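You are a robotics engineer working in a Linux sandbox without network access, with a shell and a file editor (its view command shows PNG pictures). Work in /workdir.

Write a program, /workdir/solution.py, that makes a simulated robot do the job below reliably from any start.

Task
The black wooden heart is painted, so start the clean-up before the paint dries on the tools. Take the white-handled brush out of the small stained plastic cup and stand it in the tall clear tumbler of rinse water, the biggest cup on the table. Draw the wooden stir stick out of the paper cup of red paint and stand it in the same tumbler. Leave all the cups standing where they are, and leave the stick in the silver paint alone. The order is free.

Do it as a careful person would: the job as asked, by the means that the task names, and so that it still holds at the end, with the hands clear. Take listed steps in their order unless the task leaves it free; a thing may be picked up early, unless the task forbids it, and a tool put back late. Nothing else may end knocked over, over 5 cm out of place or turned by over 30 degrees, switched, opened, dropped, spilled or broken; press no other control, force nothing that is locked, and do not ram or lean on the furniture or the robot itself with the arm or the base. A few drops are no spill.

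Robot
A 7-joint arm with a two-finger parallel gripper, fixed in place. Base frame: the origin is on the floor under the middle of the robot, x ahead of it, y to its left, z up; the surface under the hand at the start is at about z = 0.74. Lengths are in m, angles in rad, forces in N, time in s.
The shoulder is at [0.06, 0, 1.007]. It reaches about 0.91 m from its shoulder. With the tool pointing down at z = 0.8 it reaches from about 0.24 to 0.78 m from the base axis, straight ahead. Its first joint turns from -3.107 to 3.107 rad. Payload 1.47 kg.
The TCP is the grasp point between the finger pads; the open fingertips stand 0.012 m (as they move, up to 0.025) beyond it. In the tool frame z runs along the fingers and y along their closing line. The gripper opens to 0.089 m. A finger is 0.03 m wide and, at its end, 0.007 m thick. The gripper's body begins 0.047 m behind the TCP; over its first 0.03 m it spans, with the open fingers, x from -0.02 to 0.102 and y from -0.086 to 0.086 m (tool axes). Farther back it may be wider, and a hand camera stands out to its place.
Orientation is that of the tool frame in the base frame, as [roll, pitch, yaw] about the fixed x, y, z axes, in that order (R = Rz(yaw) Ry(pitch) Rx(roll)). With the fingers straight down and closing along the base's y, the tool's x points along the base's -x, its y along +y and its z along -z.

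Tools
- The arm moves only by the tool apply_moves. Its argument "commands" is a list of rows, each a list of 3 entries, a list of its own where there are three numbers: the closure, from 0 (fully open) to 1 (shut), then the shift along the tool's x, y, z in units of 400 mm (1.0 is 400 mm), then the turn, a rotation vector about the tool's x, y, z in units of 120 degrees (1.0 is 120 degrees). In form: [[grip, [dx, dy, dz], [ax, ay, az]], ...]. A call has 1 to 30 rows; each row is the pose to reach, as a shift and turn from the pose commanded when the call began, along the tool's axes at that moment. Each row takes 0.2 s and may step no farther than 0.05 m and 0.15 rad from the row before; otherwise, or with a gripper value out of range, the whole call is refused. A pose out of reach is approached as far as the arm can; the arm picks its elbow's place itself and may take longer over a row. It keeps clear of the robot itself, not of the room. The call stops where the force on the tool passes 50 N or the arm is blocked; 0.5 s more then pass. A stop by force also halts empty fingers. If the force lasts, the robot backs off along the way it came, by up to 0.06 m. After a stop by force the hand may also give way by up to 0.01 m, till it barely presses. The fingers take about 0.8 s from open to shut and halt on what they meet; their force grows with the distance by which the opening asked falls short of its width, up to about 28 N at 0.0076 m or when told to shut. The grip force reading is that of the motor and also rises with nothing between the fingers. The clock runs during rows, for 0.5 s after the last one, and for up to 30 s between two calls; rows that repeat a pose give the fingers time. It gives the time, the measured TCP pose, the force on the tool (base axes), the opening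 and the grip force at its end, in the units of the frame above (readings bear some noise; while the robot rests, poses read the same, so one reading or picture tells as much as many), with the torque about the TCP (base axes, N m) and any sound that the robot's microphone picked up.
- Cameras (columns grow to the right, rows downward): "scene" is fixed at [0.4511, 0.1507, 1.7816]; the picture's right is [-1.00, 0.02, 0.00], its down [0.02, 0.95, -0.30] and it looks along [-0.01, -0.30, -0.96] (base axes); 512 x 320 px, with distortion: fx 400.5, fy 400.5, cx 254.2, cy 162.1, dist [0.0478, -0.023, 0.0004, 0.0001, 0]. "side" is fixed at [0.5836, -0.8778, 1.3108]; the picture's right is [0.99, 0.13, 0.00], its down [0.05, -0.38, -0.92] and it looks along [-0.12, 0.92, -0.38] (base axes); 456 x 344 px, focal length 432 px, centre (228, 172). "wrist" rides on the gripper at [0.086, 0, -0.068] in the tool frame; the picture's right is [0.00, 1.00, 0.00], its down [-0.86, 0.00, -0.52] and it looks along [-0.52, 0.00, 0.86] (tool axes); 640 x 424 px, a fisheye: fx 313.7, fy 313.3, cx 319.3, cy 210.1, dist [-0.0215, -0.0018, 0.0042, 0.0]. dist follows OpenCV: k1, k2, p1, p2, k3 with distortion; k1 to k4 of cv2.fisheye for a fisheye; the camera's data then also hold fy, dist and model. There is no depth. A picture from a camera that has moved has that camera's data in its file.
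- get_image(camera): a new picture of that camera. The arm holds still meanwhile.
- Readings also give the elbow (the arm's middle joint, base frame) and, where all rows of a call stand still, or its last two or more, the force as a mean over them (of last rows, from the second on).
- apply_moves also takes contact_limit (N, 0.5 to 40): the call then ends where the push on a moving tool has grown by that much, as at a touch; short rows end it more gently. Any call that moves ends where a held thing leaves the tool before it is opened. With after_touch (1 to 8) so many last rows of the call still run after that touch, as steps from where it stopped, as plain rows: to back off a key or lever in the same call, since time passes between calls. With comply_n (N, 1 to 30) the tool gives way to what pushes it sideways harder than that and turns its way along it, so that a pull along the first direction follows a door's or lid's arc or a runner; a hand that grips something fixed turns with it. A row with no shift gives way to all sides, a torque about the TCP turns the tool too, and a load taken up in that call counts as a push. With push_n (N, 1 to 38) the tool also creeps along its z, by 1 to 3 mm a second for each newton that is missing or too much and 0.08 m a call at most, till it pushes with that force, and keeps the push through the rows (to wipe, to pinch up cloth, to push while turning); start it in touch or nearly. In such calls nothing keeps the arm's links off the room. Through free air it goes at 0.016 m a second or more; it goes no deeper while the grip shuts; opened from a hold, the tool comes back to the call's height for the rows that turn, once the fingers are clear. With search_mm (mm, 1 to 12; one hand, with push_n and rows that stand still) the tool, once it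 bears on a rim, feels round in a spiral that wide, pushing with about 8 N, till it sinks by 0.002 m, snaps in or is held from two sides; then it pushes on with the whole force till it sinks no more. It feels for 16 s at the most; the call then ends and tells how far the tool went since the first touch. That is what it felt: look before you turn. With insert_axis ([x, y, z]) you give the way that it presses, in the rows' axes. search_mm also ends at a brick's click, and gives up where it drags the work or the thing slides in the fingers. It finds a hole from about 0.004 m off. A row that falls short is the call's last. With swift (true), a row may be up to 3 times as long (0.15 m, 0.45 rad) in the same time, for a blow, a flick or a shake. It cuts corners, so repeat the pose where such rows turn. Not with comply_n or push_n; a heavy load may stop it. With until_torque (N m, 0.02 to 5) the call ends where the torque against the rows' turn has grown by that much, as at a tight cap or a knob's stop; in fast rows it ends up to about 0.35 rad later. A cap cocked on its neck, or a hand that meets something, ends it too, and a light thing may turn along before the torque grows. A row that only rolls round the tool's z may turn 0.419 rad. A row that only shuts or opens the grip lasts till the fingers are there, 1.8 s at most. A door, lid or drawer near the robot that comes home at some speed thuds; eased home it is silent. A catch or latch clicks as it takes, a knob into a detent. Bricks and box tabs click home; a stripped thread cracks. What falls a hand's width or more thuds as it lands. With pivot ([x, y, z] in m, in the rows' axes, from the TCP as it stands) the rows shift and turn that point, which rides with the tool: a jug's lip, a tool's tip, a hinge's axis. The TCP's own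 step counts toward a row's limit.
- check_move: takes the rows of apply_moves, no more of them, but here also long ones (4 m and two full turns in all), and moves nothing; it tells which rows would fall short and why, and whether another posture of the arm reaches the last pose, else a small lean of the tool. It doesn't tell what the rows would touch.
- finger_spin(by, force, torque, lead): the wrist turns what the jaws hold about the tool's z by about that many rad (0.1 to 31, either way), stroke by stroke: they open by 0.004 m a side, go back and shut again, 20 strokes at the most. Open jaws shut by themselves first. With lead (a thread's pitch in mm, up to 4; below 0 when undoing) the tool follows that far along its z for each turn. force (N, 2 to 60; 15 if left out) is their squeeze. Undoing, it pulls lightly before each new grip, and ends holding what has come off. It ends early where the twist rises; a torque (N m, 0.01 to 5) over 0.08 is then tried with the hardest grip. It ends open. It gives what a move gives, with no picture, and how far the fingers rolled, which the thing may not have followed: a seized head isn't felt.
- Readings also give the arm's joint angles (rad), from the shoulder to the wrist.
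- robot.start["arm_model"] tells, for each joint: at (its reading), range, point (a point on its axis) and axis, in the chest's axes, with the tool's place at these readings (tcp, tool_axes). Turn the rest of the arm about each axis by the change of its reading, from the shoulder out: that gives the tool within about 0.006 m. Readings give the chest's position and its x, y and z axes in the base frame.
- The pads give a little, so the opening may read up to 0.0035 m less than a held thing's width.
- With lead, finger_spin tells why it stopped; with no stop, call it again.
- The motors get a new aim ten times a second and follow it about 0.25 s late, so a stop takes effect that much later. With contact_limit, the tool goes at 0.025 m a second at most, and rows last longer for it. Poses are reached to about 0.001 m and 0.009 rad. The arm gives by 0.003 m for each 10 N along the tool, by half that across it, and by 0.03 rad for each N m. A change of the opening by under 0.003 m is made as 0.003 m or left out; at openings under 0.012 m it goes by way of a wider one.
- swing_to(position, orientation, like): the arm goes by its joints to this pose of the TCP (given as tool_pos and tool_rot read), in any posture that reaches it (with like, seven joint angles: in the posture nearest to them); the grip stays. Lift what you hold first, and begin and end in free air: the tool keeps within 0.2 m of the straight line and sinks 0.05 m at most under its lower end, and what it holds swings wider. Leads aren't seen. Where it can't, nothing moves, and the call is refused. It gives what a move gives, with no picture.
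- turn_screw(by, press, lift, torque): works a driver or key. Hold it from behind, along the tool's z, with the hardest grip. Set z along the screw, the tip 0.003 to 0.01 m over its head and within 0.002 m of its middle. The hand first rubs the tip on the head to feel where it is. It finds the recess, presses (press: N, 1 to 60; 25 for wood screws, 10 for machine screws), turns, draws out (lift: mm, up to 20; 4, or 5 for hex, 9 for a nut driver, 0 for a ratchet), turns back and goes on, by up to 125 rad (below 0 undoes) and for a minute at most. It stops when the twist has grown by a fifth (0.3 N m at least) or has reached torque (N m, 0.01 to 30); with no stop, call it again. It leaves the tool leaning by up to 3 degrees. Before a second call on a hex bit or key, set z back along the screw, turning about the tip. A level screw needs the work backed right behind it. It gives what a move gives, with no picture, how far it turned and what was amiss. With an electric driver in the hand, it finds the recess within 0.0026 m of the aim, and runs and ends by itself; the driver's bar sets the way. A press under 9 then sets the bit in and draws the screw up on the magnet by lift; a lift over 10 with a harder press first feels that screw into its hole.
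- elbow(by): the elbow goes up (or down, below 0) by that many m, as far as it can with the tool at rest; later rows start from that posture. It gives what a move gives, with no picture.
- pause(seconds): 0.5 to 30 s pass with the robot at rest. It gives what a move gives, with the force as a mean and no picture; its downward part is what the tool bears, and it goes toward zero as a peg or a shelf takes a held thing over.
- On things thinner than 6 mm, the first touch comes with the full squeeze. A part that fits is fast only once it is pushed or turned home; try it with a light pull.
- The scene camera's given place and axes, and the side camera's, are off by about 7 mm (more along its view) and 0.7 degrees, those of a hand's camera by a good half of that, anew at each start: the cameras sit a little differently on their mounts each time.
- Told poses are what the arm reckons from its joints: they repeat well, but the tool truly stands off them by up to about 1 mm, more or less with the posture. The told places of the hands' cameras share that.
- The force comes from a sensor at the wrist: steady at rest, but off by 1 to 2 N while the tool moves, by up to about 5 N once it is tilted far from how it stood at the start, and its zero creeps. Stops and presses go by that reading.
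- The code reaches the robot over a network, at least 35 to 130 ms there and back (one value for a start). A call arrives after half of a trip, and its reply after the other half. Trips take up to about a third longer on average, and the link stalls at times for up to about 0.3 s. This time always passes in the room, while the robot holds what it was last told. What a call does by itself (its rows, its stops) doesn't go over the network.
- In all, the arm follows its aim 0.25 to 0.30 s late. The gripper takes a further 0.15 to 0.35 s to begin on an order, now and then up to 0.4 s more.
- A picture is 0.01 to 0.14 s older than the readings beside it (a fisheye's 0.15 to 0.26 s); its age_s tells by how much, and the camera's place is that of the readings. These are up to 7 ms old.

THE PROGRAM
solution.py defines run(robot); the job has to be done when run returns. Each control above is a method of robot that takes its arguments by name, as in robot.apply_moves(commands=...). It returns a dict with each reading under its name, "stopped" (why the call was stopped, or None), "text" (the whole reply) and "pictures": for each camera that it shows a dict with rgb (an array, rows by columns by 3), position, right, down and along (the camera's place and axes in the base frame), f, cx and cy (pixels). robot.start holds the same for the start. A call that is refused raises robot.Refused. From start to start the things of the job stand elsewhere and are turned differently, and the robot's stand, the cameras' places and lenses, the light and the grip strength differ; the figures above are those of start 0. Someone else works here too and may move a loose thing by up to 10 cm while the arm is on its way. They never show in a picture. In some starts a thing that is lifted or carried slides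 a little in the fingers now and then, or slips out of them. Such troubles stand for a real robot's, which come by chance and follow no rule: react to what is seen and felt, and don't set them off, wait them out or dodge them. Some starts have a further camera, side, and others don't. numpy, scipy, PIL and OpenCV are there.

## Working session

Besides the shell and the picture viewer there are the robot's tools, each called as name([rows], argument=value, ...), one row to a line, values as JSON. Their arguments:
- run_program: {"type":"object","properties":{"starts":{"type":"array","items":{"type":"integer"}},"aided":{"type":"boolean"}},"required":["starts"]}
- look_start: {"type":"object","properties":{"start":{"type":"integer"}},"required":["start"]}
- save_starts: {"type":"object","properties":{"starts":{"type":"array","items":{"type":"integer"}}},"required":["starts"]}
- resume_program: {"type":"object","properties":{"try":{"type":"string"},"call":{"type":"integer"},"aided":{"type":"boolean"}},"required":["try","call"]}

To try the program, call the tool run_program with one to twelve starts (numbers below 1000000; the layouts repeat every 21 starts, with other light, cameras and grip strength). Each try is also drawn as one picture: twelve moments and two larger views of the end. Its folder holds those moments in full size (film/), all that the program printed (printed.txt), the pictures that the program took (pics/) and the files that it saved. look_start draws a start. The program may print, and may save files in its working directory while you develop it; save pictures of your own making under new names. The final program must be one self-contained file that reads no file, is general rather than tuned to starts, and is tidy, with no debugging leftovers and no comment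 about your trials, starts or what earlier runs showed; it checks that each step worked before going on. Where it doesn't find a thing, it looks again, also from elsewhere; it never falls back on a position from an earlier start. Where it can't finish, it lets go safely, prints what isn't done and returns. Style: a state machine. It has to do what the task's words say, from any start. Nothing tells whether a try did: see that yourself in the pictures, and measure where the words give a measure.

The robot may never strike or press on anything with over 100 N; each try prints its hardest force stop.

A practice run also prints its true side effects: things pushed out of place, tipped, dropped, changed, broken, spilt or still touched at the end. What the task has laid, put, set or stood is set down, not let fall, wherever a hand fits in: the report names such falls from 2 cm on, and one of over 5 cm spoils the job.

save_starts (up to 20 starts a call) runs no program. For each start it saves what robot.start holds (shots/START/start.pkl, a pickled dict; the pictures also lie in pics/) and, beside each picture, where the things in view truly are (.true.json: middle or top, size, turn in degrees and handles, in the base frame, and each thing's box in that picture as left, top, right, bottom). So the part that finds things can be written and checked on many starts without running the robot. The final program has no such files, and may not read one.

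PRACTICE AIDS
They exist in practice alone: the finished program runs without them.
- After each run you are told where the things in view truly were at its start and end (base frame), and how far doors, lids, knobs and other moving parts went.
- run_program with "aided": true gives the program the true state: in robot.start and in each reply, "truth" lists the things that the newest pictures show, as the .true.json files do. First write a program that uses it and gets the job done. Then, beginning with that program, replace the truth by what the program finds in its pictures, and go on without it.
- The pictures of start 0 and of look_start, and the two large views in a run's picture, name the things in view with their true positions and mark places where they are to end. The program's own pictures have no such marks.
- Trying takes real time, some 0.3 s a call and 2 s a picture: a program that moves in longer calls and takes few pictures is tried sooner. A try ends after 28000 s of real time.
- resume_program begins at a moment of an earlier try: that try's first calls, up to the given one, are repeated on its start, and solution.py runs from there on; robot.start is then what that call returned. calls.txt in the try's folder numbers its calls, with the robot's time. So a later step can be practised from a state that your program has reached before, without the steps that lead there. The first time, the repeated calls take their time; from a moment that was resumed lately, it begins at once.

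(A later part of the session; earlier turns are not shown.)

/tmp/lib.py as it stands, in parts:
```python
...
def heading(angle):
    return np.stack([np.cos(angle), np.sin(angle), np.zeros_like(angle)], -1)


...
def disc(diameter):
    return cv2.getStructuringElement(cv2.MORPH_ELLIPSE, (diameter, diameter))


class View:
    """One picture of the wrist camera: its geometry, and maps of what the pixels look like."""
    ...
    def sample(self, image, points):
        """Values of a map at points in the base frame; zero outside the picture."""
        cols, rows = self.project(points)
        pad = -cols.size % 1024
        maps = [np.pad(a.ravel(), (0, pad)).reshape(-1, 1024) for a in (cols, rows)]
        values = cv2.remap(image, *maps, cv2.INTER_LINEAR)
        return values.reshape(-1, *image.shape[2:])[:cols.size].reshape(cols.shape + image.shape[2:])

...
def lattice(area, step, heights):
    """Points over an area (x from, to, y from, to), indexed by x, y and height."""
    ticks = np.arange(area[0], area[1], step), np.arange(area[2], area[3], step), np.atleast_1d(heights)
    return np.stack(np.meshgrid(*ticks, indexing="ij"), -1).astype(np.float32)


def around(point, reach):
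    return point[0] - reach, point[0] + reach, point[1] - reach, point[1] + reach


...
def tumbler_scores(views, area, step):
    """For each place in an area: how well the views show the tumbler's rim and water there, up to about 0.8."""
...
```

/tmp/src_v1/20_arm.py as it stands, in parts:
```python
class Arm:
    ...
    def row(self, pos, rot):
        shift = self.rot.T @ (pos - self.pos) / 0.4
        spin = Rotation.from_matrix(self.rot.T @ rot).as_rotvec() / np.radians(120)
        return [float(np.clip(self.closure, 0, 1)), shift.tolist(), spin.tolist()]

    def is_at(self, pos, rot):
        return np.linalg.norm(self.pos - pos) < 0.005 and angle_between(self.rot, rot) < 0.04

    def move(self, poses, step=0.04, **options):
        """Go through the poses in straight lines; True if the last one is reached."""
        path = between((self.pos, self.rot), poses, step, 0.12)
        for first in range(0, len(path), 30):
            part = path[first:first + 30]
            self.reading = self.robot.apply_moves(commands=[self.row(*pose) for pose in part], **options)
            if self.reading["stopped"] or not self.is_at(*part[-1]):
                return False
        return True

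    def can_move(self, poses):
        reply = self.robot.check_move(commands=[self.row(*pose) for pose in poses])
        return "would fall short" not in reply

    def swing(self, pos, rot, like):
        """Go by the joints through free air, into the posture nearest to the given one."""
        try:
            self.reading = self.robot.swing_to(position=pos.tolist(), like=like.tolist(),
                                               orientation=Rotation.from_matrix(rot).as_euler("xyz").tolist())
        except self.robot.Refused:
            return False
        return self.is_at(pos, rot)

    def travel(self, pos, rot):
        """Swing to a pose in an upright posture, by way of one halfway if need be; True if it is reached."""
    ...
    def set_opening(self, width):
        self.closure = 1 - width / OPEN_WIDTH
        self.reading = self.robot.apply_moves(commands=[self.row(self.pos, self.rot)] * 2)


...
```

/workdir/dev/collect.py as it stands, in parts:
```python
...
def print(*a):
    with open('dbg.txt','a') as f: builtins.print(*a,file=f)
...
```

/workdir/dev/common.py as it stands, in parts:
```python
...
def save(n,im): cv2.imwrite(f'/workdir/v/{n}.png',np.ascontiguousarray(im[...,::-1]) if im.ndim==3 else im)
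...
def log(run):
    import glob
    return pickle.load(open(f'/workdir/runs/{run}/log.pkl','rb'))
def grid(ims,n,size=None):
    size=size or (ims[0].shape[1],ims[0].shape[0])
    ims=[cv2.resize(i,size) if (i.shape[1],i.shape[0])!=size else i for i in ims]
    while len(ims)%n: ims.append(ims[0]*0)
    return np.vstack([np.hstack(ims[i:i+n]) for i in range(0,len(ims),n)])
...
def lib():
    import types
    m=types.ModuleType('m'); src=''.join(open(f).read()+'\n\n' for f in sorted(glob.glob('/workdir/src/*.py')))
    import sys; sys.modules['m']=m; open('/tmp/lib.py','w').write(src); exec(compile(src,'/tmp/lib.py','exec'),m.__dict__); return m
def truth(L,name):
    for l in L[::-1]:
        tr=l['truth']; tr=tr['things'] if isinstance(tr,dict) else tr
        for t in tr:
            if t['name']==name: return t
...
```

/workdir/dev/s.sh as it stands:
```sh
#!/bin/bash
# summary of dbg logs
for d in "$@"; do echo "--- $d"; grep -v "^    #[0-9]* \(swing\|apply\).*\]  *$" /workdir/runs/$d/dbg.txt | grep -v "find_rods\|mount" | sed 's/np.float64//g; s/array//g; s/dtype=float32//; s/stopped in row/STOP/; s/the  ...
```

```bash
cd /workdir; W=170 dev/s.sh 015_start75 015_start79 | grep -v "REFUSED\|check:\|inhand"
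```

```text
--- 015_start75
== survey stir stick 0.0
 find_rod 10.3s ('stir stick', '0.70 mid [ 0.576 -0.101 0.785] ax [-0.27 -0.52 0.81] err [-0.001 0.0025 -0.0062]')
 find_rod 8.2s ('brush', '0.71 mid [ 0.819 -0.015 0.814] ax [0.03 0.5 0.86] err [-0.0031 0.0018 -0. ]')
 find_tumblers 2.3s ([0.52, 0.27, 0.26], ([ 0.352, -0.098, 0.74 ]), ([-0.002, 0.002]))
== locate stir stick 10.7
 find_rod 0.9s ('stir stick', '0.76 mid [ 0.574 -0.102 0.787] ax [-0.24 -0.52 0.82] err [-0.0029 0.0016 -0.0038]')
== approach stir stick 25.7
 find_shift 0.0s (([0.001, 0. , 0. ], ), (0.7864673993123383))
 pick z [ 0.1751 0.3793 -0.9086] x [0.3808 0.8249 0.4177] slant 10.0
== grasp stir stick 33.1
== draw stir stick 37.5
== carry stir stick 41.5
 follow_tumbler 0.2s ('0.71', ([ 0., -2.]), 'err', ([-2., 0.]))
 place z [-0.0672 -0.0369 -0.9971] x [ 0.8633 0.4988 -0.0767] axis [-0.0905 -0.0523 0.9945] foot [ 0.0081 0.0093 -0.004 ]
== lower stir stick 44.5
 follow_tumbler 0.1s ('0.68', ([2., 1.]), 'err', ([0., 1.]))
 #29 apply 55.2 [0.3527, -0.0947, 0.8421] [-0.6, -0.3, 0.3, 2.7, 0.0, 0.8, -0.8] 0.0095 [-0.2, 0.1, 0.7] STOP 14: touch
 follow_tumbler 0.2s ('0.63', ([1., 1.]), 'err', ([1., 2.]))
== release stir stick 55.2
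== confirm stir stick 58.7
 follow_tumbler 0.3s ('0.71', ([-3., -1.]), 'err', ([-2., 1.]))
 find_standing 1.2s ('stir stick', '0.64 mid [ 0.354 -0.105 0.787] ax [-0.39 -0.43 0.81] err [-0.0023 0.0013 -0.0038]')
== choose brush 68.8
== locate brush 68.8
 find_rod 1.5s ('brush', '0.72 mid [ 0.82 -0.017 0.816] ax [0.01 0.46 0.89] err [-0.0021 -0.0003 0.0021]')
== approach brush 74.7
 find_shift 0.0s (([-0.002, -0.001, 0. ], ), (0.7518524555745133))
 pick z [ 0.3613 -0.2372 -0.9017] x [-0.7966 -0.5812 -0.1663] slant 25.0
== grasp brush 84.2
== draw brush 89.4
== carry brush 93.6
HOOK slip brush 0.5 False
{'name': 'art brush', 'centre': [0.655, -0.025, 0.744], 'size': [0.008, 0.008, 0.16], 'yaw': -82.0, 'tilt': 90, 'foot_top_z': [0.738, 0.75]}
== confirm brush 104.0
 follow_tumbler 0.3s ('0.72', ([1., 0.]), 'err', ([-1., 1.]))
 find_standing 1.6s ('brush', None)
== survey brush 114.6
 find_rod 4.0s ('brush', None)
 find_rod 7.8s ('brush', None)
 find_rod 9.5s ('brush', '0.38 mid [ 0.608 -0.045 0.771] ax [-0.79 -0.38 0.49] err [-0.0468 -0.02 0.0274]')
 find_tumblers 3.0s ([0.49, 0.26, 0.2], ([ 0.354, -0.096, 0.74 ]), ([0. , 0.004]))
== locate brush 146.8
 find_rod 1.7s ('brush', None)
== survey brush 163.5
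 find_rod 4.0s ('brush', None)
 find_rod 6.7s ('brush', '0.40 mid [ 0.674 -0.062 0.797] ax [-0.19 -0.67 0.72] err [ 0.0193 -0.0375 0.0532]')
 find_tumblers 2.3s ([0.59, 0.27, 0.2], ([ 0.352, -0.098, 0.74 ]), ([-0.002, 0.002]))
== locate brush 183.2
 find_rod 1.6s ('brush', '0.48 mid [ 0.655 -0.024 0.746] ax [0.97 0.17 0.16] err [0.0003 0.0006 0.0015]')
== locate brush 197.2
 find_rod 1.6s ('brush', None)
== survey brush 203.1
 find_rod 3.9s ('brush', None)
 find_rod 6.2s ('brush', None)
 find_rod 9.4s ('brush', '0.56 mid [ 0.601 -0.066 0.806] ax [-0.57 0.26 0.78] err [-0.0538 -0.0408 0.0624]')
 find_tumblers 3.2s ([0.55, 0.25, 0.21], ([ 0.352, -0.098, 0.74 ]), ([-0.002, 0.002]))
== locate brush 238.2
 find_rod 1.8s ('brush', '0.41 mid [ 0.656 -0.026 0.749] ax [0.98 0.07 0.19] err [ 0.0009 -0.0006 0.0052]')
== locate brush 255.4
 find_rod 1.8s ('brush', None)
== survey brush 260.6
 find_rod 4.1s ('brush', None)
 find_rod 7.4s ('brush', None)
 find_rod 9.5s ('brush', '0.30 mid [ 0.603 -0.103 0.769] ax [-0.88 -0.11 0.45] err [-0.0516 -0.0781 0.0251]')
 find_tumblers 3.1s ([0.58, 0.26, 0.2], ([ 0.352, -0.098, 0.74 ]), ([-0.002, 0.002]))
== locate brush 298.2
 find_rod 1.7s ('brush', '0.42 mid [ 0.655 -0.025 0.746] ax [0.99 0.08 0.13] err [-0.0004 0.0001 0.0022]')
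== locate brush 314.9
 find_rod 1.7s ('brush', None)
== survey brush 321.6
 find_rod 4.0s ('brush', None)
 find_rod 6.8s ('brush', '0.43 mid [ 0.679 -0.059 0.793] ax [-0.22 -0.66 0.72] err [ 0.0241 -0.0344 0.049 ]')
 find_tumblers 2.2s ([0.62, 0.25, 0.22], ([ 0.352, -0.098, 0.74 ]), ([-0.002, 0.002]))
== choose 343.5
--- 015_start79
== survey stir stick 0.0
 find_rod 9.0s ('stir stick', '0.71 mid [ 0.582 -0.204 0.786] ax [-0.26 -0.54 0.8 ] err [ 0.0049 0.0001 -0.0047]')
 find_rod 10.1s ('brush', '0.53 mid [ 0.827 -0.113 0.804] ax [-0.04 0.46 0.89] err [ 0.0049 0.0044 -0.0099]')
 find_tumblers 1.9s ([0.58, 0.25, 0.21], ([ 0.322, -0.152, 0.74 ]), ([ 0.001, -0.001]))
== locate stir stick 9.5
 find_rod 0.7s ('stir stick', '0.76 mid [ 0.579 -0.202 0.79 ] ax [-0.26 -0.53 0.81] err [ 0.0024 0.0016 -0.0008]')
== approach stir stick 24.3
 find_shift 0.0s (([-0.001, 0. , 0. ], ), (0.7829395284255346))
 pick z [ 0.1963 0.3925 -0.8986] x [0.4018 0.8037 0.4389] slant 10.0
== grasp stir stick 31.6
== draw stir stick 35.8
== carry stir stick 39.7
 follow_tumbler 0.1s ('0.76', ([0., 0.]), 'err', ([ 1., -1.]))
 place z [-0.0701 -0.0003 -0.9975] x [ 0.9975 -0. -0.0701] axis [-0.1045 0. 0.9945] foot [ 0.0127 0. -0.004 ]
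== lower stir stick 43.4
 follow_tumbler 0.1s ('0.72', ([0., 0.]), 'err', ([ 1., -1.]))
 #29 apply 53.4 [0.3228, -0.1516, 0.8435] [-0.8, -0.3, 0.3, 2.7, 0.1, 0.8, -0.6] 0.0097 [-0.5, 0.2, 0.7] STOP 13: touch
 follow_tumbler 0.1s ('0.53', ([3., 1.]), 'err', ([4., 0.]))
== release stir stick 53.4
== confirm stir stick 56.6
 follow_tumbler 0.3s ('0.71', ([-3., 1.]), 'err', ([1., 1.]))
 find_standing 0.9s ('stir stick', '0.32 mid [ 0.321 -0.15 0.787] ax [-0.61 0.02 0.79] err [ 0.0029 0.0007 -0.004 ]')
== choose brush 68.4
== locate brush 68.4
 find_rod 1.6s ('brush', '0.74 mid [ 0.824 -0.118 0.813] ax [0. 0.5 0.87] err [ 0.0019 -0.0012 -0.0014]')
== approach brush 73.4
 find_shift 0.0s (([-0.001, -0.001, 0. ], ), (0.8147533362110455))
 pick z [ 0.2931 -0.3195 -0.9011] x [-0.8193 -0.5697 -0.0646] slant 20.0
== grasp brush 82.7
== draw brush 86.9
== carry brush 91.7
HOOK slip brush 0.0 True
{'name': 'art brush', 'centre': [0.796, -0.079, 0.744], 'size': [0.008, 0.008, 0.16], 'yaw': -107.0, 'tilt': 90, 'foot_top_z': [0.738, 0.75]}
== confirm brush 103.7
 follow_tumbler 0.3s ('0.72', ([1., 0.]), 'err', ([2., 1.]))
 find_standing 1.7s ('brush', None)
== survey brush 114.7
 find_rod 4.0s ('brush', None)
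 find_rod 6.7s ('brush', '0.52 mid [ 0.794 -0.077 0.736] ax [-0.96 0.27 0.04] err [-0.0023 0.0024 -0.0078]')
 find_tumblers 2.2s ([0.49, 0.21, 0.2], ([ 0.32 , -0.154, 0.74 ]), ([-0.001, -0.003]))
== locate brush 134.6
 find_rod 1.7s ('brush', '0.56 mid [ 0.796 -0.078 0.736] ax [-0.95 0.3 -0.05] err [ 0.0001 0.0012 -0.0081]')
== approach brush 148.2
 find_shift 0.0s (([-0.006, 0. , 0. ], ), (0.5958236942589629))
 pick z [ 0.1271 -0.0401 -0.9911] x [ 0.9451 -0.2984 0.1333] slant 85.0
== grasp brush 157.1
== draw brush 161.3
== carry brush 165.9
 follow_tumbler 0.1s ('0.35', ([6., 2.]), 'err', ([ 5., -1.]))
 place z [-0.0701 -0.0003 -0.9975] x [ 0.9975 -0. -0.0701] axis [-0.988 0.0023 0.1541] foot [0.1329 0.0027 0.0418]
== survey brush 169.2
 find_tumblers 1.4s ([0.57, 0.24, 0.23], ([ 0.324, -0.152, 0.74 ]), ([ 0.003, -0.001]))
== carry brush 178.4
 follow_tumbler 0.1s ('0.38', ([4., 1.]), 'err', ([7., 0.]))
 place z [-0.8505 0.4912 -0.1882] x [ 0.1641 -0.0922 -0.9821] axis [-0.0905 0.0523 0.9945] foot [ 0.0041 0.0136 -0.004 ]
== lower brush 183.0
 follow_tumbler 0.1s ('0.00', ([-170., -170.]), 'err', ([-163., -170.]))
== carry brush 186.8
 follow_tumbler 0.1s ('0.36', ([ 1., -2.]), 'err', ([ 8., -2.]))
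 place z [-0.8505 0.4912 -0.1882] x [ 0.1641 -0.0922 -0.9821] axis [-0.0905 0.0523 0.9945] foot [ 0.0041 0.0136 -0.004 ]
== lower brush 192.1
 follow_tumbler 0.1s ('0.00', ([-170., -170.]), 'err', ([-162., -172.]))
== carry brush 195.9
 follow_tumbler 0.1s ('0.37', ([-1., 0.]), 'err', ([ 7., -2.]))
 place z [-0.8505 0.4912 -0.1882] x [ 0.1641 -0.0922 -0.9821] axis [-0.0905 0.0523 0.9945] foot [ 0.0041 0.0136 -0.004 ]
== lower brush 201.2
 follow_tumbler 0.1s ('0.00', ([-170., -170.]), 'err', ([-163., -172.]))
== carry brush 204.2
 follow_tumbler 0.1s ('0.35', ([1., 0.]), 'err', ([ 8., -2.]))
 place z [-0.8505 0.4912 -0.1882] x [ 0.1641 -0.0922 -0.9821] axis [-0.0905 0.0523 0.9945] foot [ 0.0041 0.0136 -0.004 ]
== survey brush 208.7
 find_tumblers 1.4s ([0.56, 0.24, 0.22], ([ 0.324, -0.15 , 0.74 ]), ([0.003, 0.001]))
== carry brush 218.2
 follow_tumbler 0.1s ('0.37', ([ 3., -3.]), 'err', ([ 6., -2.]))
 place z [-0.8505 0.4912 -0.1882] x [ 0.1641 -0.0922 -0.9821] axis [-0.0905 0.0523 0.9945] foot [ 0.0041 0.0136 -0.004 ]
== lower brush 223.6
 follow_tumbler 0.1s ('0.00', ([-170., -170.]), 'err', ([-164., -172.]))
== carry brush 226.6
 follow_tumbler 0.1s ('0.36', ([2., 0.]), 'err', ([ 8., -2.]))
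 place z [-0.8505 0.4912 -0.1882] x [ 0.1641 -0.0922 -0.9821] axis [-0.0905 0.0523 0.9945] foot [ 0.0041 0.0136 -0.004 ]
== survey brush 231.2
 find_tumblers 1.4s ([0.55, 0.25, 0.23], ([ 0.324, -0.15 , 0.74 ]), ([0.003, 0.001]))
== carry brush 240.0
 follow_tumbler 0.1s ('0.38', ([ 4., -4.]), 'err', ([ 7., -3.]))
 place z [-0.8505 0.4912 -0.1882] x [ 0.1641 -0.0922 -0.9821] axis [-0.0905 0.0523 0.9945] foot [ 0.0041 0.0136 -0.004 ]
== lower brush 245.3
 follow_tumbler 0.1s ('0.00', ([-170., -170.]), 'err', ([-163., -173.]))
== carry brush 248.4
 follow_tumbler 0.1s ('0.37', ([0., 2.]), 'err', ([ 7., -1.]))
 place z [-0.8505 0.4912 -0.1882] x [ 0.1641 -0.0922 -0.9821] axis [-0.0905 0.0523 0.9945] foot [ 0.0041 0.0136 -0.004 ]
== lower brush 253.8
 follow_tumbler 0.1s ('0.00', ([-170., -170.]), 'err', ([-163., -171.]))
== carry brush 256.8
 follow_tumbler 0.1s ('0.35', ([0., 0.]), 'err', ([ 7., -1.]))
 place z [-0.8505 0.4912 -0.1882] x [ 0.1641 -0.0922 -0.9821] axis [-0.0905 0.0523 0.9945] foot [ 0.0041 0.0136 -0.004 ]
== survey brush 261.4
 find_tumblers 1.4s ([0.56, 0.25, 0.23], ([ 0.326, -0.15 , 0.74 ]), ([0.005, 0.001]))
== carry brush 270.0
 follow_tumbler 0.1s ('0.38', ([ 2., -3.]), 'err', ([ 7., -2.]))
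 place z [-0.8505 0.4912 -0.1882] x [ 0.1641 -0.0922 -0.9821] axis [-0.0905 0.0523 0.9945] foot [ 0.0041 0.0136 -0.004 ]
== lower brush 275.5
 follow_tumbler 0.1s ('0.00', ([-170., -170.]), 'err', ([-163., -172.]))
== carry brush 278.5
 follow_tumbler 0.1s ('0.37', ([1., 1.]), 'err', ([ 8., -1.]))
 place z [-0.8505 0.4912 -0.1882] x [ 0.1641 -0.0922 -0.9821] axis [-0.0905 0.0523 0.9945] foot [ 0.0041 0.0136 -0.004 ]
== lower brush 283.8
 follow_tumbler 0.1s ('0.00', ([-170., -170.]), 'err', ([-162., -171.]))
== carry brush 286.8
 follow_tumbler 0.1s ('0.38', ([ 1., -1.]), 'err', ([ 9., -2.]))
 place z [-0.8505 0.4912 -0.1882] x [ 0.1641 -0.0922 -0.9821] axis [-0.0905 0.0523 0.9945] foot [ 0.0041 0.0136 -0.004 ]
== lower brush 291.4
 follow_tumbler 0.1s ('0.00', ([-170., -170.]), 'err', ([-161., -172.]))
== put_back 294.4
 #202 apply 310.2 [0.3504, -0.1491, 0.9094] [-0.6, 0.8, 0.1, 1.5, 0.0, 2.3, 0.1] 0.0043 [-0.8, 0.2, 0.2] STOP 2: touch
== choose 313.1
```

```bash
cd /workdir; sed -n '/== approach stir stick 84.1/,/== confirm stir stick 120/p' runs/015_start76/dbg.txt | cut -c1-220;  sed -n '/== approach stir stick 78.7/,/== confirm stir stick 124/p' runs/015_start78/dbg.txt | cut -c1-220
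```

```text
== approach stir stick 84.1
    #50 swing 87.0 [0.4229, -0.184, 1.0102] [-0.5, -0.2, 0.0, 2.1, 0.0, 1.3, 0.1] 0.0887 [0.3, -0.2, 0.1]  
    #52 apply 88.9 [0.4229, -0.1841, 1.0103] [-0.5, -0.2, 0.0, 2.1, 0.0, 1.3, 0.1] 0.036 [0.0, 0.1, 0.3]  
    #53 apply 90.5 [0.422, -0.1824, 0.8164] [-0.5, 0.1, -0.0, 2.4, 0.0, 0.7, 0.1] 0.036 [0.2, -0.1, 0.4]  
   find_shift 0.0s (array([ 0.004, -0.002,  0.   ], dtype=float32), np.float64(0.6507656425237656))
   pick z [-0.0716  0.0447 -0.9964] x [ 0.8451 -0.528  -0.0844] slant 85.0
== grasp stir stick 90.5
    #55 apply 91.5 [0.4233, -0.1833, 0.8165] [-0.5, 0.1, -0.0, 2.4, 0.0, 0.7, 0.1] 0.036 [0.0, 0.0, 0.3]  
    #56 apply 93.1 [0.4185, -0.1802, 0.7659] [-0.5, 0.2, -0.0, 2.4, 0.0, 0.6, 0.1] 0.036 [0.2, 0.3, 0.2]  
    #57 apply 94.9 [0.4189, -0.1802, 0.7673] [-0.5, 0.2, -0.0, 2.4, 0.0, 0.6, 0.1] 0.0 [0.1, 0.5, 2.8]  
    #58 apply 96.5 [0.4192, -0.1803, 0.7673] [-0.5, 0.2, -0.0, 2.4, 0.0, 0.6, 0.1] 0.036 [0.2, 0.6, 3.5]  
    #59 apply 97.7 [0.4221, -0.1831, 0.8156] [-0.5, 0.1, -0.0, 2.4, 0.0, 0.7, 0.1] 0.036 [0.2, -0.1, 0.1]  
== locate stir stick 97.7
    #60 apply 99.7 [0.4231, -0.1828, 1.0095] [-0.4, -0.2, -0.0, 2.1, 0.0, 1.3, 0.1] 0.036 [-0.3, 0.2, -0.4]  
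    #61 apply 101.5 [0.4235, -0.1834, 1.0097] [-0.4, -0.2, -0.0, 2.1, 0.0, 1.3, 0.1] 0.0887 [0.0, 0.0, 0.2]  
    #62 swing 103.3 [0.2991, -0.1534, 1.0314] [-0.6, -1.1, 0.0, 2.8, 0.0, 1.0, 0.6] 0.0887 [0.2, -0.3, 0.2]  
    #64 swing 105.7 [0.3463, -0.1024, 1.0361] [-0.3, -0.9, -0.0, 2.6, -0.0, 1.1, -0.8] 0.0887 [0.3, 0.2, 0.3]  
   find_rods 1.1s [0.59, 0.59, 0.29, 0.24]
   find_rod 1.1s ('stir stick', '0.59 mid [ 0.371 -0.17   0.744] ax [ 0.81 -0.58  0.02] err [-0.0035  0.0033  0.0032]')
== approach stir stick 105.7
    #66 swing 109.1 [0.4137, -0.2006, 1.0102] [-0.5, -0.1, -0.0, 2.0, 0.0, 1.4, 0.1] 0.0887 [0.0, -0.3, 0.2]  
    #68 apply 111.0 [0.4136, -0.2005, 1.0102] [-0.5, -0.1, -0.0, 2.0, 0.0, 1.4, 0.1] 0.0364 [-0.1, 0.0, 0.0]  
    #69 apply 112.7 [0.4128, -0.1997, 0.8169] [-0.5, 0.1, -0.0, 2.3, 0.0, 0.8, 0.1] 0.0364 [0.0, -0.3, 0.5]  
   find_shift 0.0s (array([ 0.005, -0.003,  0.   ], dtype=float32), np.float64(0.6560811301072438))
   pick z [-0.1247  0.0889 -0.9882] x [ 0.8048 -0.5735 -0.1531] slant 80.0
== grasp stir stick 112.7
    #71 apply 113.7 [0.4138, -0.1995, 0.8172] [-0.5, 0.1, -0.0, 2.3, 0.0, 0.8, 0.1] 0.0364 [-0.1, 0.0, 0.2]  
    #72 apply 115.3 [0.4072, -0.1957, 0.767] [-0.5, 0.2, -0.0, 2.4, 0.0, 0.7, 0.1] 0.036 [-0.1, -0.1, 0.2]  
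    #73 apply 117.1 [0.4073, -0.1957, 0.7673] [-0.5, 0.2, -0.0, 2.4, 0.0, 0.7, 0.1] 0.0092 [-0.1, -0.1, 0.8]  
== draw stir stick 117.1
    #74 apply 119.1 [0.4092, -0.1969, 0.8422] [-0.5, 0.1, -0.0, 2.3, 0.0, 0.9, 0.1] 0.0092 [0.0, 0.0, 0.0]  
    #75 apply 120.3 [0.3865, -0.1856, 0.9269] [-0.5, -0.1, -0.0, 2.3, 0.0, 1.1, 0.1] 0.0 [-0.1, -0.1, 0.2] stopped in row 4: the held thing left the tool; the commanded pose is now the measured one 
== confirm stir stick 120.3
== approach stir stick 78.7
    #48 swing 84.1 [0.5231, -0.2586, 1.0102] [-0.7, 0.6, 0.1, 1.1, 0.2, 1.8, -2.6] 0.0889 [0.3, -0.4, 0.1]  
    #50 apply 86.0 [0.5231, -0.2585, 1.0102] [-0.7, 0.6, 0.1, 1.1, 0.2, 1.8, -2.6] 0.0356 [0.3, -0.3, 0.0]  
    #51 apply 87.7 [0.5231, -0.2591, 0.8149] [-0.6, 0.7, 0.0, 1.5, 0.2, 1.3, -2.7] 0.0356 [-0.1, -0.4, 0.3]  
   find_shift 0.0s (array([0., 0., 0.], dtype=float32), np.float64(0.6231733535445569))
   pick z [-0.1876  0.3889 -0.902 ] x [-0.3919  0.8124  0.4318] slant 65.0
== grasp stir stick 87.7
    #53 apply 88.8 [0.5224, -0.2576, 0.8138] [-0.6, 0.7, 0.0, 1.5, 0.2, 1.3, -2.7] 0.0356 [0.1, -0.4, 0.1]  
    #54 apply 90.4 [0.5135, -0.2388, 0.77] [-0.6, 0.7, 0.0, 1.6, 0.2, 1.2, -2.7] 0.0356 [0.2, -0.4, 0.3]  
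    #55 apply 92.9 [0.5136, -0.239, 0.7701] [-0.6, 0.7, 0.0, 1.6, 0.2, 1.2, -2.7] 0.0 [-0.1, 0.1, 2.6]  
    #56 apply 94.5 [0.5137, -0.239, 0.7701] [-0.6, 0.7, 0.0, 1.6, 0.2, 1.2, -2.7] 0.036 [0.6, -0.5, 2.6]  
    #57 apply 95.7 [0.5217, -0.2582, 0.8135] [-0.6, 0.7, 0.0, 1.5, 0.2, 1.3, -2.7] 0.036 [0.3, -0.3, 0.0]  
== locate stir stick 95.7
    #58 apply 97.9 [0.5225, -0.2589, 1.0105] [-0.7, 0.6, 0.1, 1.1, 0.2, 1.8, -2.6] 0.036 [0.0, -0.7, 0.0]  
    #59 apply 100.0 [0.5222, -0.2587, 1.01] [-0.7, 0.6, 0.1, 1.1, 0.2, 1.8, -2.6] 0.0886 [0.4, -0.7, 0.0]  
    #60 swing 103.6 [0.3718, -0.1796, 1.0168] [-0.6, -0.8, -0.0, 2.8, 0.3, 0.6, -0.2] 0.0886 [0.6, 0.1, 0.2]  
    #62 swing 105.3 [0.4945, -0.1305, 1.0348] [-0.2, -0.3, -0.0, 2.2, -0.3, 1.0, 0.1] 0.0886 [0.1, -0.1, 0.0]  
   find_rods 1.0s [0.62, 0.62, 0.3, 0.24]
   find_rod 1.1s ('stir stick', '0.62 mid [ 0.48  -0.202  0.742] ax [ 0.34 -0.94 -0.  ] err [-0.001   0.0035  0.0007]')
== locate stir stick 105.3
    #64 swing 107.3 [0.4862, -0.1395, 1.036] [-0.2, -0.3, -0.0, 2.2, -0.3, 1.0, 0.1] 0.0886 [0.2, 0.1, 0.0]  
    #66 swing 109.1 [0.3577, -0.1761, 1.0159] [-0.6, -0.9, -0.0, 2.9, 0.2, 0.6, -0.2] 0.0886 [0.5, 0.0, 0.2]  
   find_rods 1.1s [0.62, 0.25, 0.22, 0.18]
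   find_rod 1.1s ('stir stick', '0.62 mid [ 0.479 -0.204  0.742] ax [ 0.34 -0.94 -0.03] err [-0.0018  0.0022  0.0015]')
== approach stir stick 109.1
    #68 swing 114.0 [0.5037, -0.2705, 1.0096] [-0.7, 0.6, 0.1, 1.1, 0.3, 1.9, -2.6] 0.0886 [0.4, -0.4, -0.3]  
    #70 apply 116.1 [0.5036, -0.2705, 1.0093] [-0.7, 0.6, 0.1, 1.1, 0.3, 1.9, -2.6] 0.036 [0.2, -0.5, 0.1]  
    #71 apply 117.7 [0.5047, -0.2709, 0.8131] [-0.7, 0.7, 0.0, 1.4, 0.3, 1.4, -2.7] 0.036 [0.6, -0.8, 0.9]  
   find_shift 0.0s (array([ 0.001, -0.001,  0.   ], dtype=float32), np.float64(0.6276272982358932))
   pick z [-0.18    0.4897 -0.8531] x [-0.2943  0.8007  0.5217] slant 60.0
== grasp stir stick 117.7
    #73 apply 118.7 [0.503, -0.27, 0.8115] [-0.7, 0.7, 0.0, 1.5, 0.3, 1.4, -2.7] 0.036 [0.3, -0.5, 0.3]  
    #74 apply 120.3 [0.4958, -0.246, 0.7695] [-0.7, 0.7, 0.0, 1.6, 0.3, 1.3, -2.7] 0.036 [0.3, -0.6, 0.3]  
    #75 apply 121.9 [0.4958, -0.2459, 0.7695] [-0.7, 0.7, 0.0, 1.6, 0.3, 1.3, -2.7] 0.0097 [0.3, -0.6, 0.0]  
== draw stir stick 121.9
    #76 apply 124.0 [0.4944, -0.2444, 0.8444] [-0.7, 0.6, 0.0, 1.6, 0.3, 1.4, -2.7] 0.0 [0.2, -0.2, 0.0] stopped in row 7: the held thing left the tool; the commanded pose is now the measured one 
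== confirm stir stick 124.0
```

```bash
cd /workdir; cp -r src dev/src_015
python3 - <<'E'
import re
def sub(f,a,b):
    s=open(f).read(); assert s.count(a)==1,(f,a,s.count(a)); open(f,'w').write(s.replace(a,b))
f='src/20_arm.py'
sub(f,'''    def is_at(self, pos, rot):''','''    def command(self, control, **arguments):
        """Run one of the robot's controls and keep its readings; False if it is refused."""
        try:
            self.reading = control(**arguments)
        except self.robot.Refused:
            return False
        return True

    def is_at(self, pos, rot):''')
sub(f,'''            self.reading = self.robot.apply_moves(commands=[self.row(*pose) for pose in part], **options)
            if self.reading["stopped"] or not self.is_at(*part[-1]):
''','''            accepted = self.command(self.robot.apply_moves, commands=[self.row(*pose) for pose in part], **options)
            if not accepted or self.reading["stopped"] or not self.is_at(*part[-1]):
''')
sub(f,'''        reply = self.robot.check_move(commands=[self.row(*pose) for pose in poses])
        return "would fall short" not in reply
''','''        try:
            return "would fall short" not in self.robot.check_move(commands=[self.row(*pose) for pose in poses])
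        except self.robot.Refused:
            return False
''')
sub(f,'''        try:
            self.reading = self.robot.swing_to(position=pos.tolist(), like=like.tolist(),
                                               orientation=Rotation.from_matrix(rot).as_euler("xyz").tolist())
        except self.robot.Refused:
            return False
        return self.is_at(pos, rot)
''','''        angles = Rotation.from_matrix(rot).as_euler("xyz").tolist()
        self.command(self.robot.swing_to, position=pos.tolist(), orientation=angles, like=like.tolist())
        return self.is_at(pos, rot)
''')
sub(f,'''        self.reading = self.robot.apply_moves(commands=[self.row(self.pos, self.rot)] * 2)''','''        self.command(self.robot.apply_moves, commands=[self.row(self.pos, self.rot)] * 2)''')
E
cat dev/common.py | head -60; sed -n 1,40p dev/bench.py
```

```text
import pickle, json, numpy as np, cv2, os
def load(s):
    d=pickle.load(open(f'/workdir/shots/{s}/start.pkl','rb'))
    T={}
    for c in d['pictures']:
        for t in json.load(open(f'/workdir/shots/{s}/pics/000_{c}.true.json'))['things']:
            T[t['name']]=t
    return d,T
def save(n,im): cv2.imwrite(f'/workdir/v/{n}.png',np.ascontiguousarray(im[...,::-1]) if im.ndim==3 else im)
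def up(im,k): return cv2.resize(im,None,fx=k,fy=k,interpolation=cv2.INTER_CUBIC)
def log(run):
    import glob
    return pickle.load(open(f'/workdir/runs/{run}/log.pkl','rb'))
def grid(ims,n,size=None):
    size=size or (ims[0].shape[1],ims[0].shape[0])
    ims=[cv2.resize(i,size) if (i.shape[1],i.shape[0])!=size else i for i in ims]
    while len(ims)%n: ims.append(ims[0]*0)
    return np.vstack([np.hstack(ims[i:i+n]) for i in range(0,len(ims),n)])
import glob
def lib():
    import types
    m=types.ModuleType('m'); src=''.join(open(f).read()+'\n\n' for f in sorted(glob.glob('/workdir/src/*.py')))
    import sys; sys.modules['m']=m; open('/tmp/lib.py','w').write(src); exec(compile(src,'/tmp/lib.py','exec'),m.__dict__); return m
def truth(L,name):
    for l in L[::-1]:
        tr=l['truth']; tr=tr['things'] if isinstance(tr,dict) else tr
        for t in tr:
            if t['name']==name: return t
def taxis(t):
    az=np.radians(t['yaw']-90); k=np.radians(t['tilt']); return np.array([np.cos(az)*np.sin(k),np.sin(az)*np.sin(k),np.cos(k)])
np.set_printoptions(suppress=True,precision=4,linewidth=160)
from common import *
import itertools, time, sys
m=lib()
NM={m.STICK:'red stir stick',m.BRUSH:'art brush'}
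def trod(L,k,V):
    t=truth(L,NM[k])
    if t is None: return None
    a=np.radians(t['tilt']); az=np.radians(np.arange(0,360,3.0))
    U=m.heading(az)*np.sin(a)+m.UP*np.cos(a); c=np.array(t['centre'])
    O=m.lattice((-.004,.005,-.004,.005),0.004,[-0.004,0]).reshape(-1,3)
    U2=np.repeat(U,len(O),0); C=c+np.tile(O,(len(U),1))
    u=U2[np.argmax(m.rod_score(k,V,C+U2*k.length/2,U2))]
    return m.Rod(k,c+u*k.length/2,u)
def runs():
    return [d for d in sorted(os.listdir('/workdir/runs')) if d>='006' and os.path.exists(f'/workdir/runs/{d}/log.pkl')]
def cases(d):
        L=log(d)
        if not L: return
        V=[m.View(l,*l['tool'],l['grip']) for l in L[:4]]
        sh=L[-1].get('shift'); sh=m.find_mount_shift(V) if sh is None else sh
        if sh is None: sh=np.zeros(3)
        V=[m.View(l,*l['tool'],l['grip'],sh) for l in L]
        i=0
        for tag,g in itertools.groupby([l['tag'] for l in L]):
            n=len(list(g)); I=list(range(i,i+n)); i+=n; l=L[I[0]]
            if tag in('survey','first','second'):
                if l.get('held') is not None or n<4: continue
                for k in NM:
                    for nn in ([4] if n<7 else [4,n]):
                        W=[V[j] for j in I[:nn]]
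                        yield I[0],'survey%d'%nn,k,W,trod(L[:I[nn-1]+1],k,W)
            elif tag in('locate','confirm','red stir stick','art brush','stir stick','brush') and 2<=n<=3:
                nm=l['kind'] if tag in('locate','confirm') else tag
                k=m.STICK if 'stick' in nm else m.BRUSH; W=[V[j] for j in I]
                yield I[0],'close%d'%n,k,W,trod(L[:I[-1]+1],k,W)
def where(t):
    if t.axis[2]<0.2: return 'lying'
    return 'home' if t.middle[0]>0.55 and t.middle[1]>-0.22 else 'tumbler'
def draw(v,rods):
    im=v.picture['rgb'].copy()
```

```bash
cd /workdir/dev; cat > t8.py <<'E'
from common import *
m=lib()
rows=[]
for d in sorted(os.listdir('/workdir/runs')):
    if d<'012' or not os.path.exists(f'/workdir/runs/{d}/log.pkl'): continue
    L=log(d)
    for i,l in enumerate(L):
        if l['tag'] not in('carry','lower'): continue
        t=truth(L[:i+1],'rinse cup')
        if t is None: continue
        c=np.array([*t['centre'][:2],m.TABLE])
        v=m.View(l,*l['tool'],l['grip'],l['shift'] if l['shift'] is not None else np.zeros(3))
        area=m.around(c,0.17); S=m.tumbler_scores([v],area,0.001); P=(m.lattice(area,0.001,m.TABLE)[:,:,0]-c); r=np.linalg.norm(P,axis=-1)
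        D=cv2.dilate(S.astype(np.float32),m.disc(19))
        rim=c+m.RIM_HEIGHT*m.UP+m.RIM_RADIUS*m.heading(np.arange(24)*np.pi/12)
        rows.append((d,i,l['tag'],S[r<0.012].max(),S[r>0.03].max(),(D[(r>0.025)&(r<0.1)]>0.3).mean(),(D[(r>0.025)&(r<0.1)]>0.36).mean(),v.sample(v.seen,rim).mean()))
A=np.array([r[3:] for r in rows]); print(len(A))
print(np.percentile(A,[0,1,5,25,50,75,95,99,100],axis=0))
for r in rows:
    if r[3]<0.5 or r[4]>0.42: print(r[:3],np.round(r[3:],2))
E
python3 t8.py
```

```text
224
[[0.     0.     0.     0.     0.    ]
 [0.     0.     0.     0.     0.    ]
 [0.0158 0.1925 0.     0.     0.375 ]
 [0.5694 0.2545 0.     0.     0.6667]
 [0.6511 0.2991 0.     0.     1.    ]
 [0.7185 0.3528 0.0027 0.     1.    ]
 [0.7639 0.4126 0.0239 0.0016 1.    ]
 [0.7846 0.4758 0.0382 0.014  1.    ]
 [0.7954 0.4855 0.0412 0.0149 1.    ]]
('012_start46', 11, 'lower') [0.43 0.31 0.   0.   0.58]
('012_start46', 20, 'lower') [0.47 0.42 0.04 0.01 0.92]
('012_start47', 16, 'carry') [0.21 0.37 0.   0.   0.46]
('012_start47', 17, 'carry') [0.   0.09 0.   0.   0.  ]
('012_start47', 22, 'carry') [0.49 0.23 0.   0.   0.54]
('012_start47', 24, 'carry') [0.05 0.26 0.   0.   0.38]
('012_start47', 29, 'carry') [0.01 0.25 0.   0.   0.38]
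('012_start47', 34, 'carry') [0.   0.26 0.   0.   0.38]
('012_start47', 39, 'carry') [0.03 0.25 0.   0.   0.38]
('012_start47', 44, 'carry') [0.03 0.25 0.   0.   0.38]
('012_start50', 18, 'carry') [0.48 0.26 0.   0.   0.5 ]
('012_start52', 9, 'lower') [0.63 0.49 0.01 0.   0.58]
('013_start52', 9, 'lower') [0.64 0.48 0.02 0.   0.54]
('013_start57', 18, 'lower') [0.5  0.37 0.01 0.   0.84]
('013_start58', 18, 'lower') [0.62 0.46 0.   0.   0.75]
('013_start60', 16, 'carry') [0.62 0.47 0.   0.   1.  ]
('014_start67', 11, 'lower') [0.47 0.34 0.   0.   0.62]
('014_start67', 20, 'lower') [0.41 0.43 0.   0.   0.79]
('014_start70', 18, 'lower') [0.72 0.47 0.01 0.   0.85]
('015_start72', 17, 'carry') [0.03 0.42 0.   0.   1.  ]
('015_start73', 13, 'carry') [0.47 0.48 0.02 0.   1.  ]
('015_start78', 50, 'lower') [0.62 0.43 0.   0.   0.92]
('015_start79', 29, 'carry') [0.35 0.29 0.   0.   1.  ]
('015_start79', 34, 'carry') [0.38 0.27 0.   0.   1.  ]
('015_start79', 35, 'lower') [0. 0. 0. 0. 0.]
('015_start79', 36, 'carry') [0.36 0.28 0.   0.   1.  ]
('015_start79', 37, 'lower') [0. 0. 0. 0. 0.]
('015_start79', 38, 'carry') [0.37 0.3  0.   0.   1.  ]
('015_start79', 39, 'lower') [0. 0. 0. 0. 0.]
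('015_start79', 40, 'carry') [0.35 0.3  0.   0.   1.  ]
('015_start79', 45, 'carry') [0.37 0.28 0.   0.   1.  ]
('015_start79', 46, 'lower') [0. 0. 0. 0. 0.]
('015_start79', 47, 'carry') [0.36 0.3  0.   0.   1.  ]
('015_start79', 52, 'carry') [0.38 0.29 0.   0.   1.  ]
('015_start79', 53, 'lower') [0. 0. 0. 0. 0.]
('015_start79', 54, 'carry') [0.37 0.31 0.   0.   1.  ]
('015_start79', 55, 'lower') [0. 0. 0. 0. 0.]
('015_start79', 56, 'carry') [0.35 0.31 0.   0.   1.  ]
('015_start79', 61, 'carry') [0.38 0.3  0.   0.   1.  ]
('015_start79', 62, 'lower') [0. 0. 0. 0. 0.]
('015_start79', 63, 'carry') [0.37 0.29 0.   0.   1.  ]
('015_start79', 64, 'lower') [0. 0. 0. 0. 0.]
('015_start79', 65, 'carry') [0.38 0.29 0.   0.   1.  ]
('015_start79', 66, 'lower') [0. 0. 0. 0. 0.]
```

```bash
cd /workdir/dev; python3 - <<'E'
from common import *
save('a',grid([log('015_start72')[17]['rgb'],log('015_start79')[34]['rgb'],log('015_start79')[35]['rgb'],log('015_start73')[13]['rgb']],2))
E
```

```text
(no output)
```

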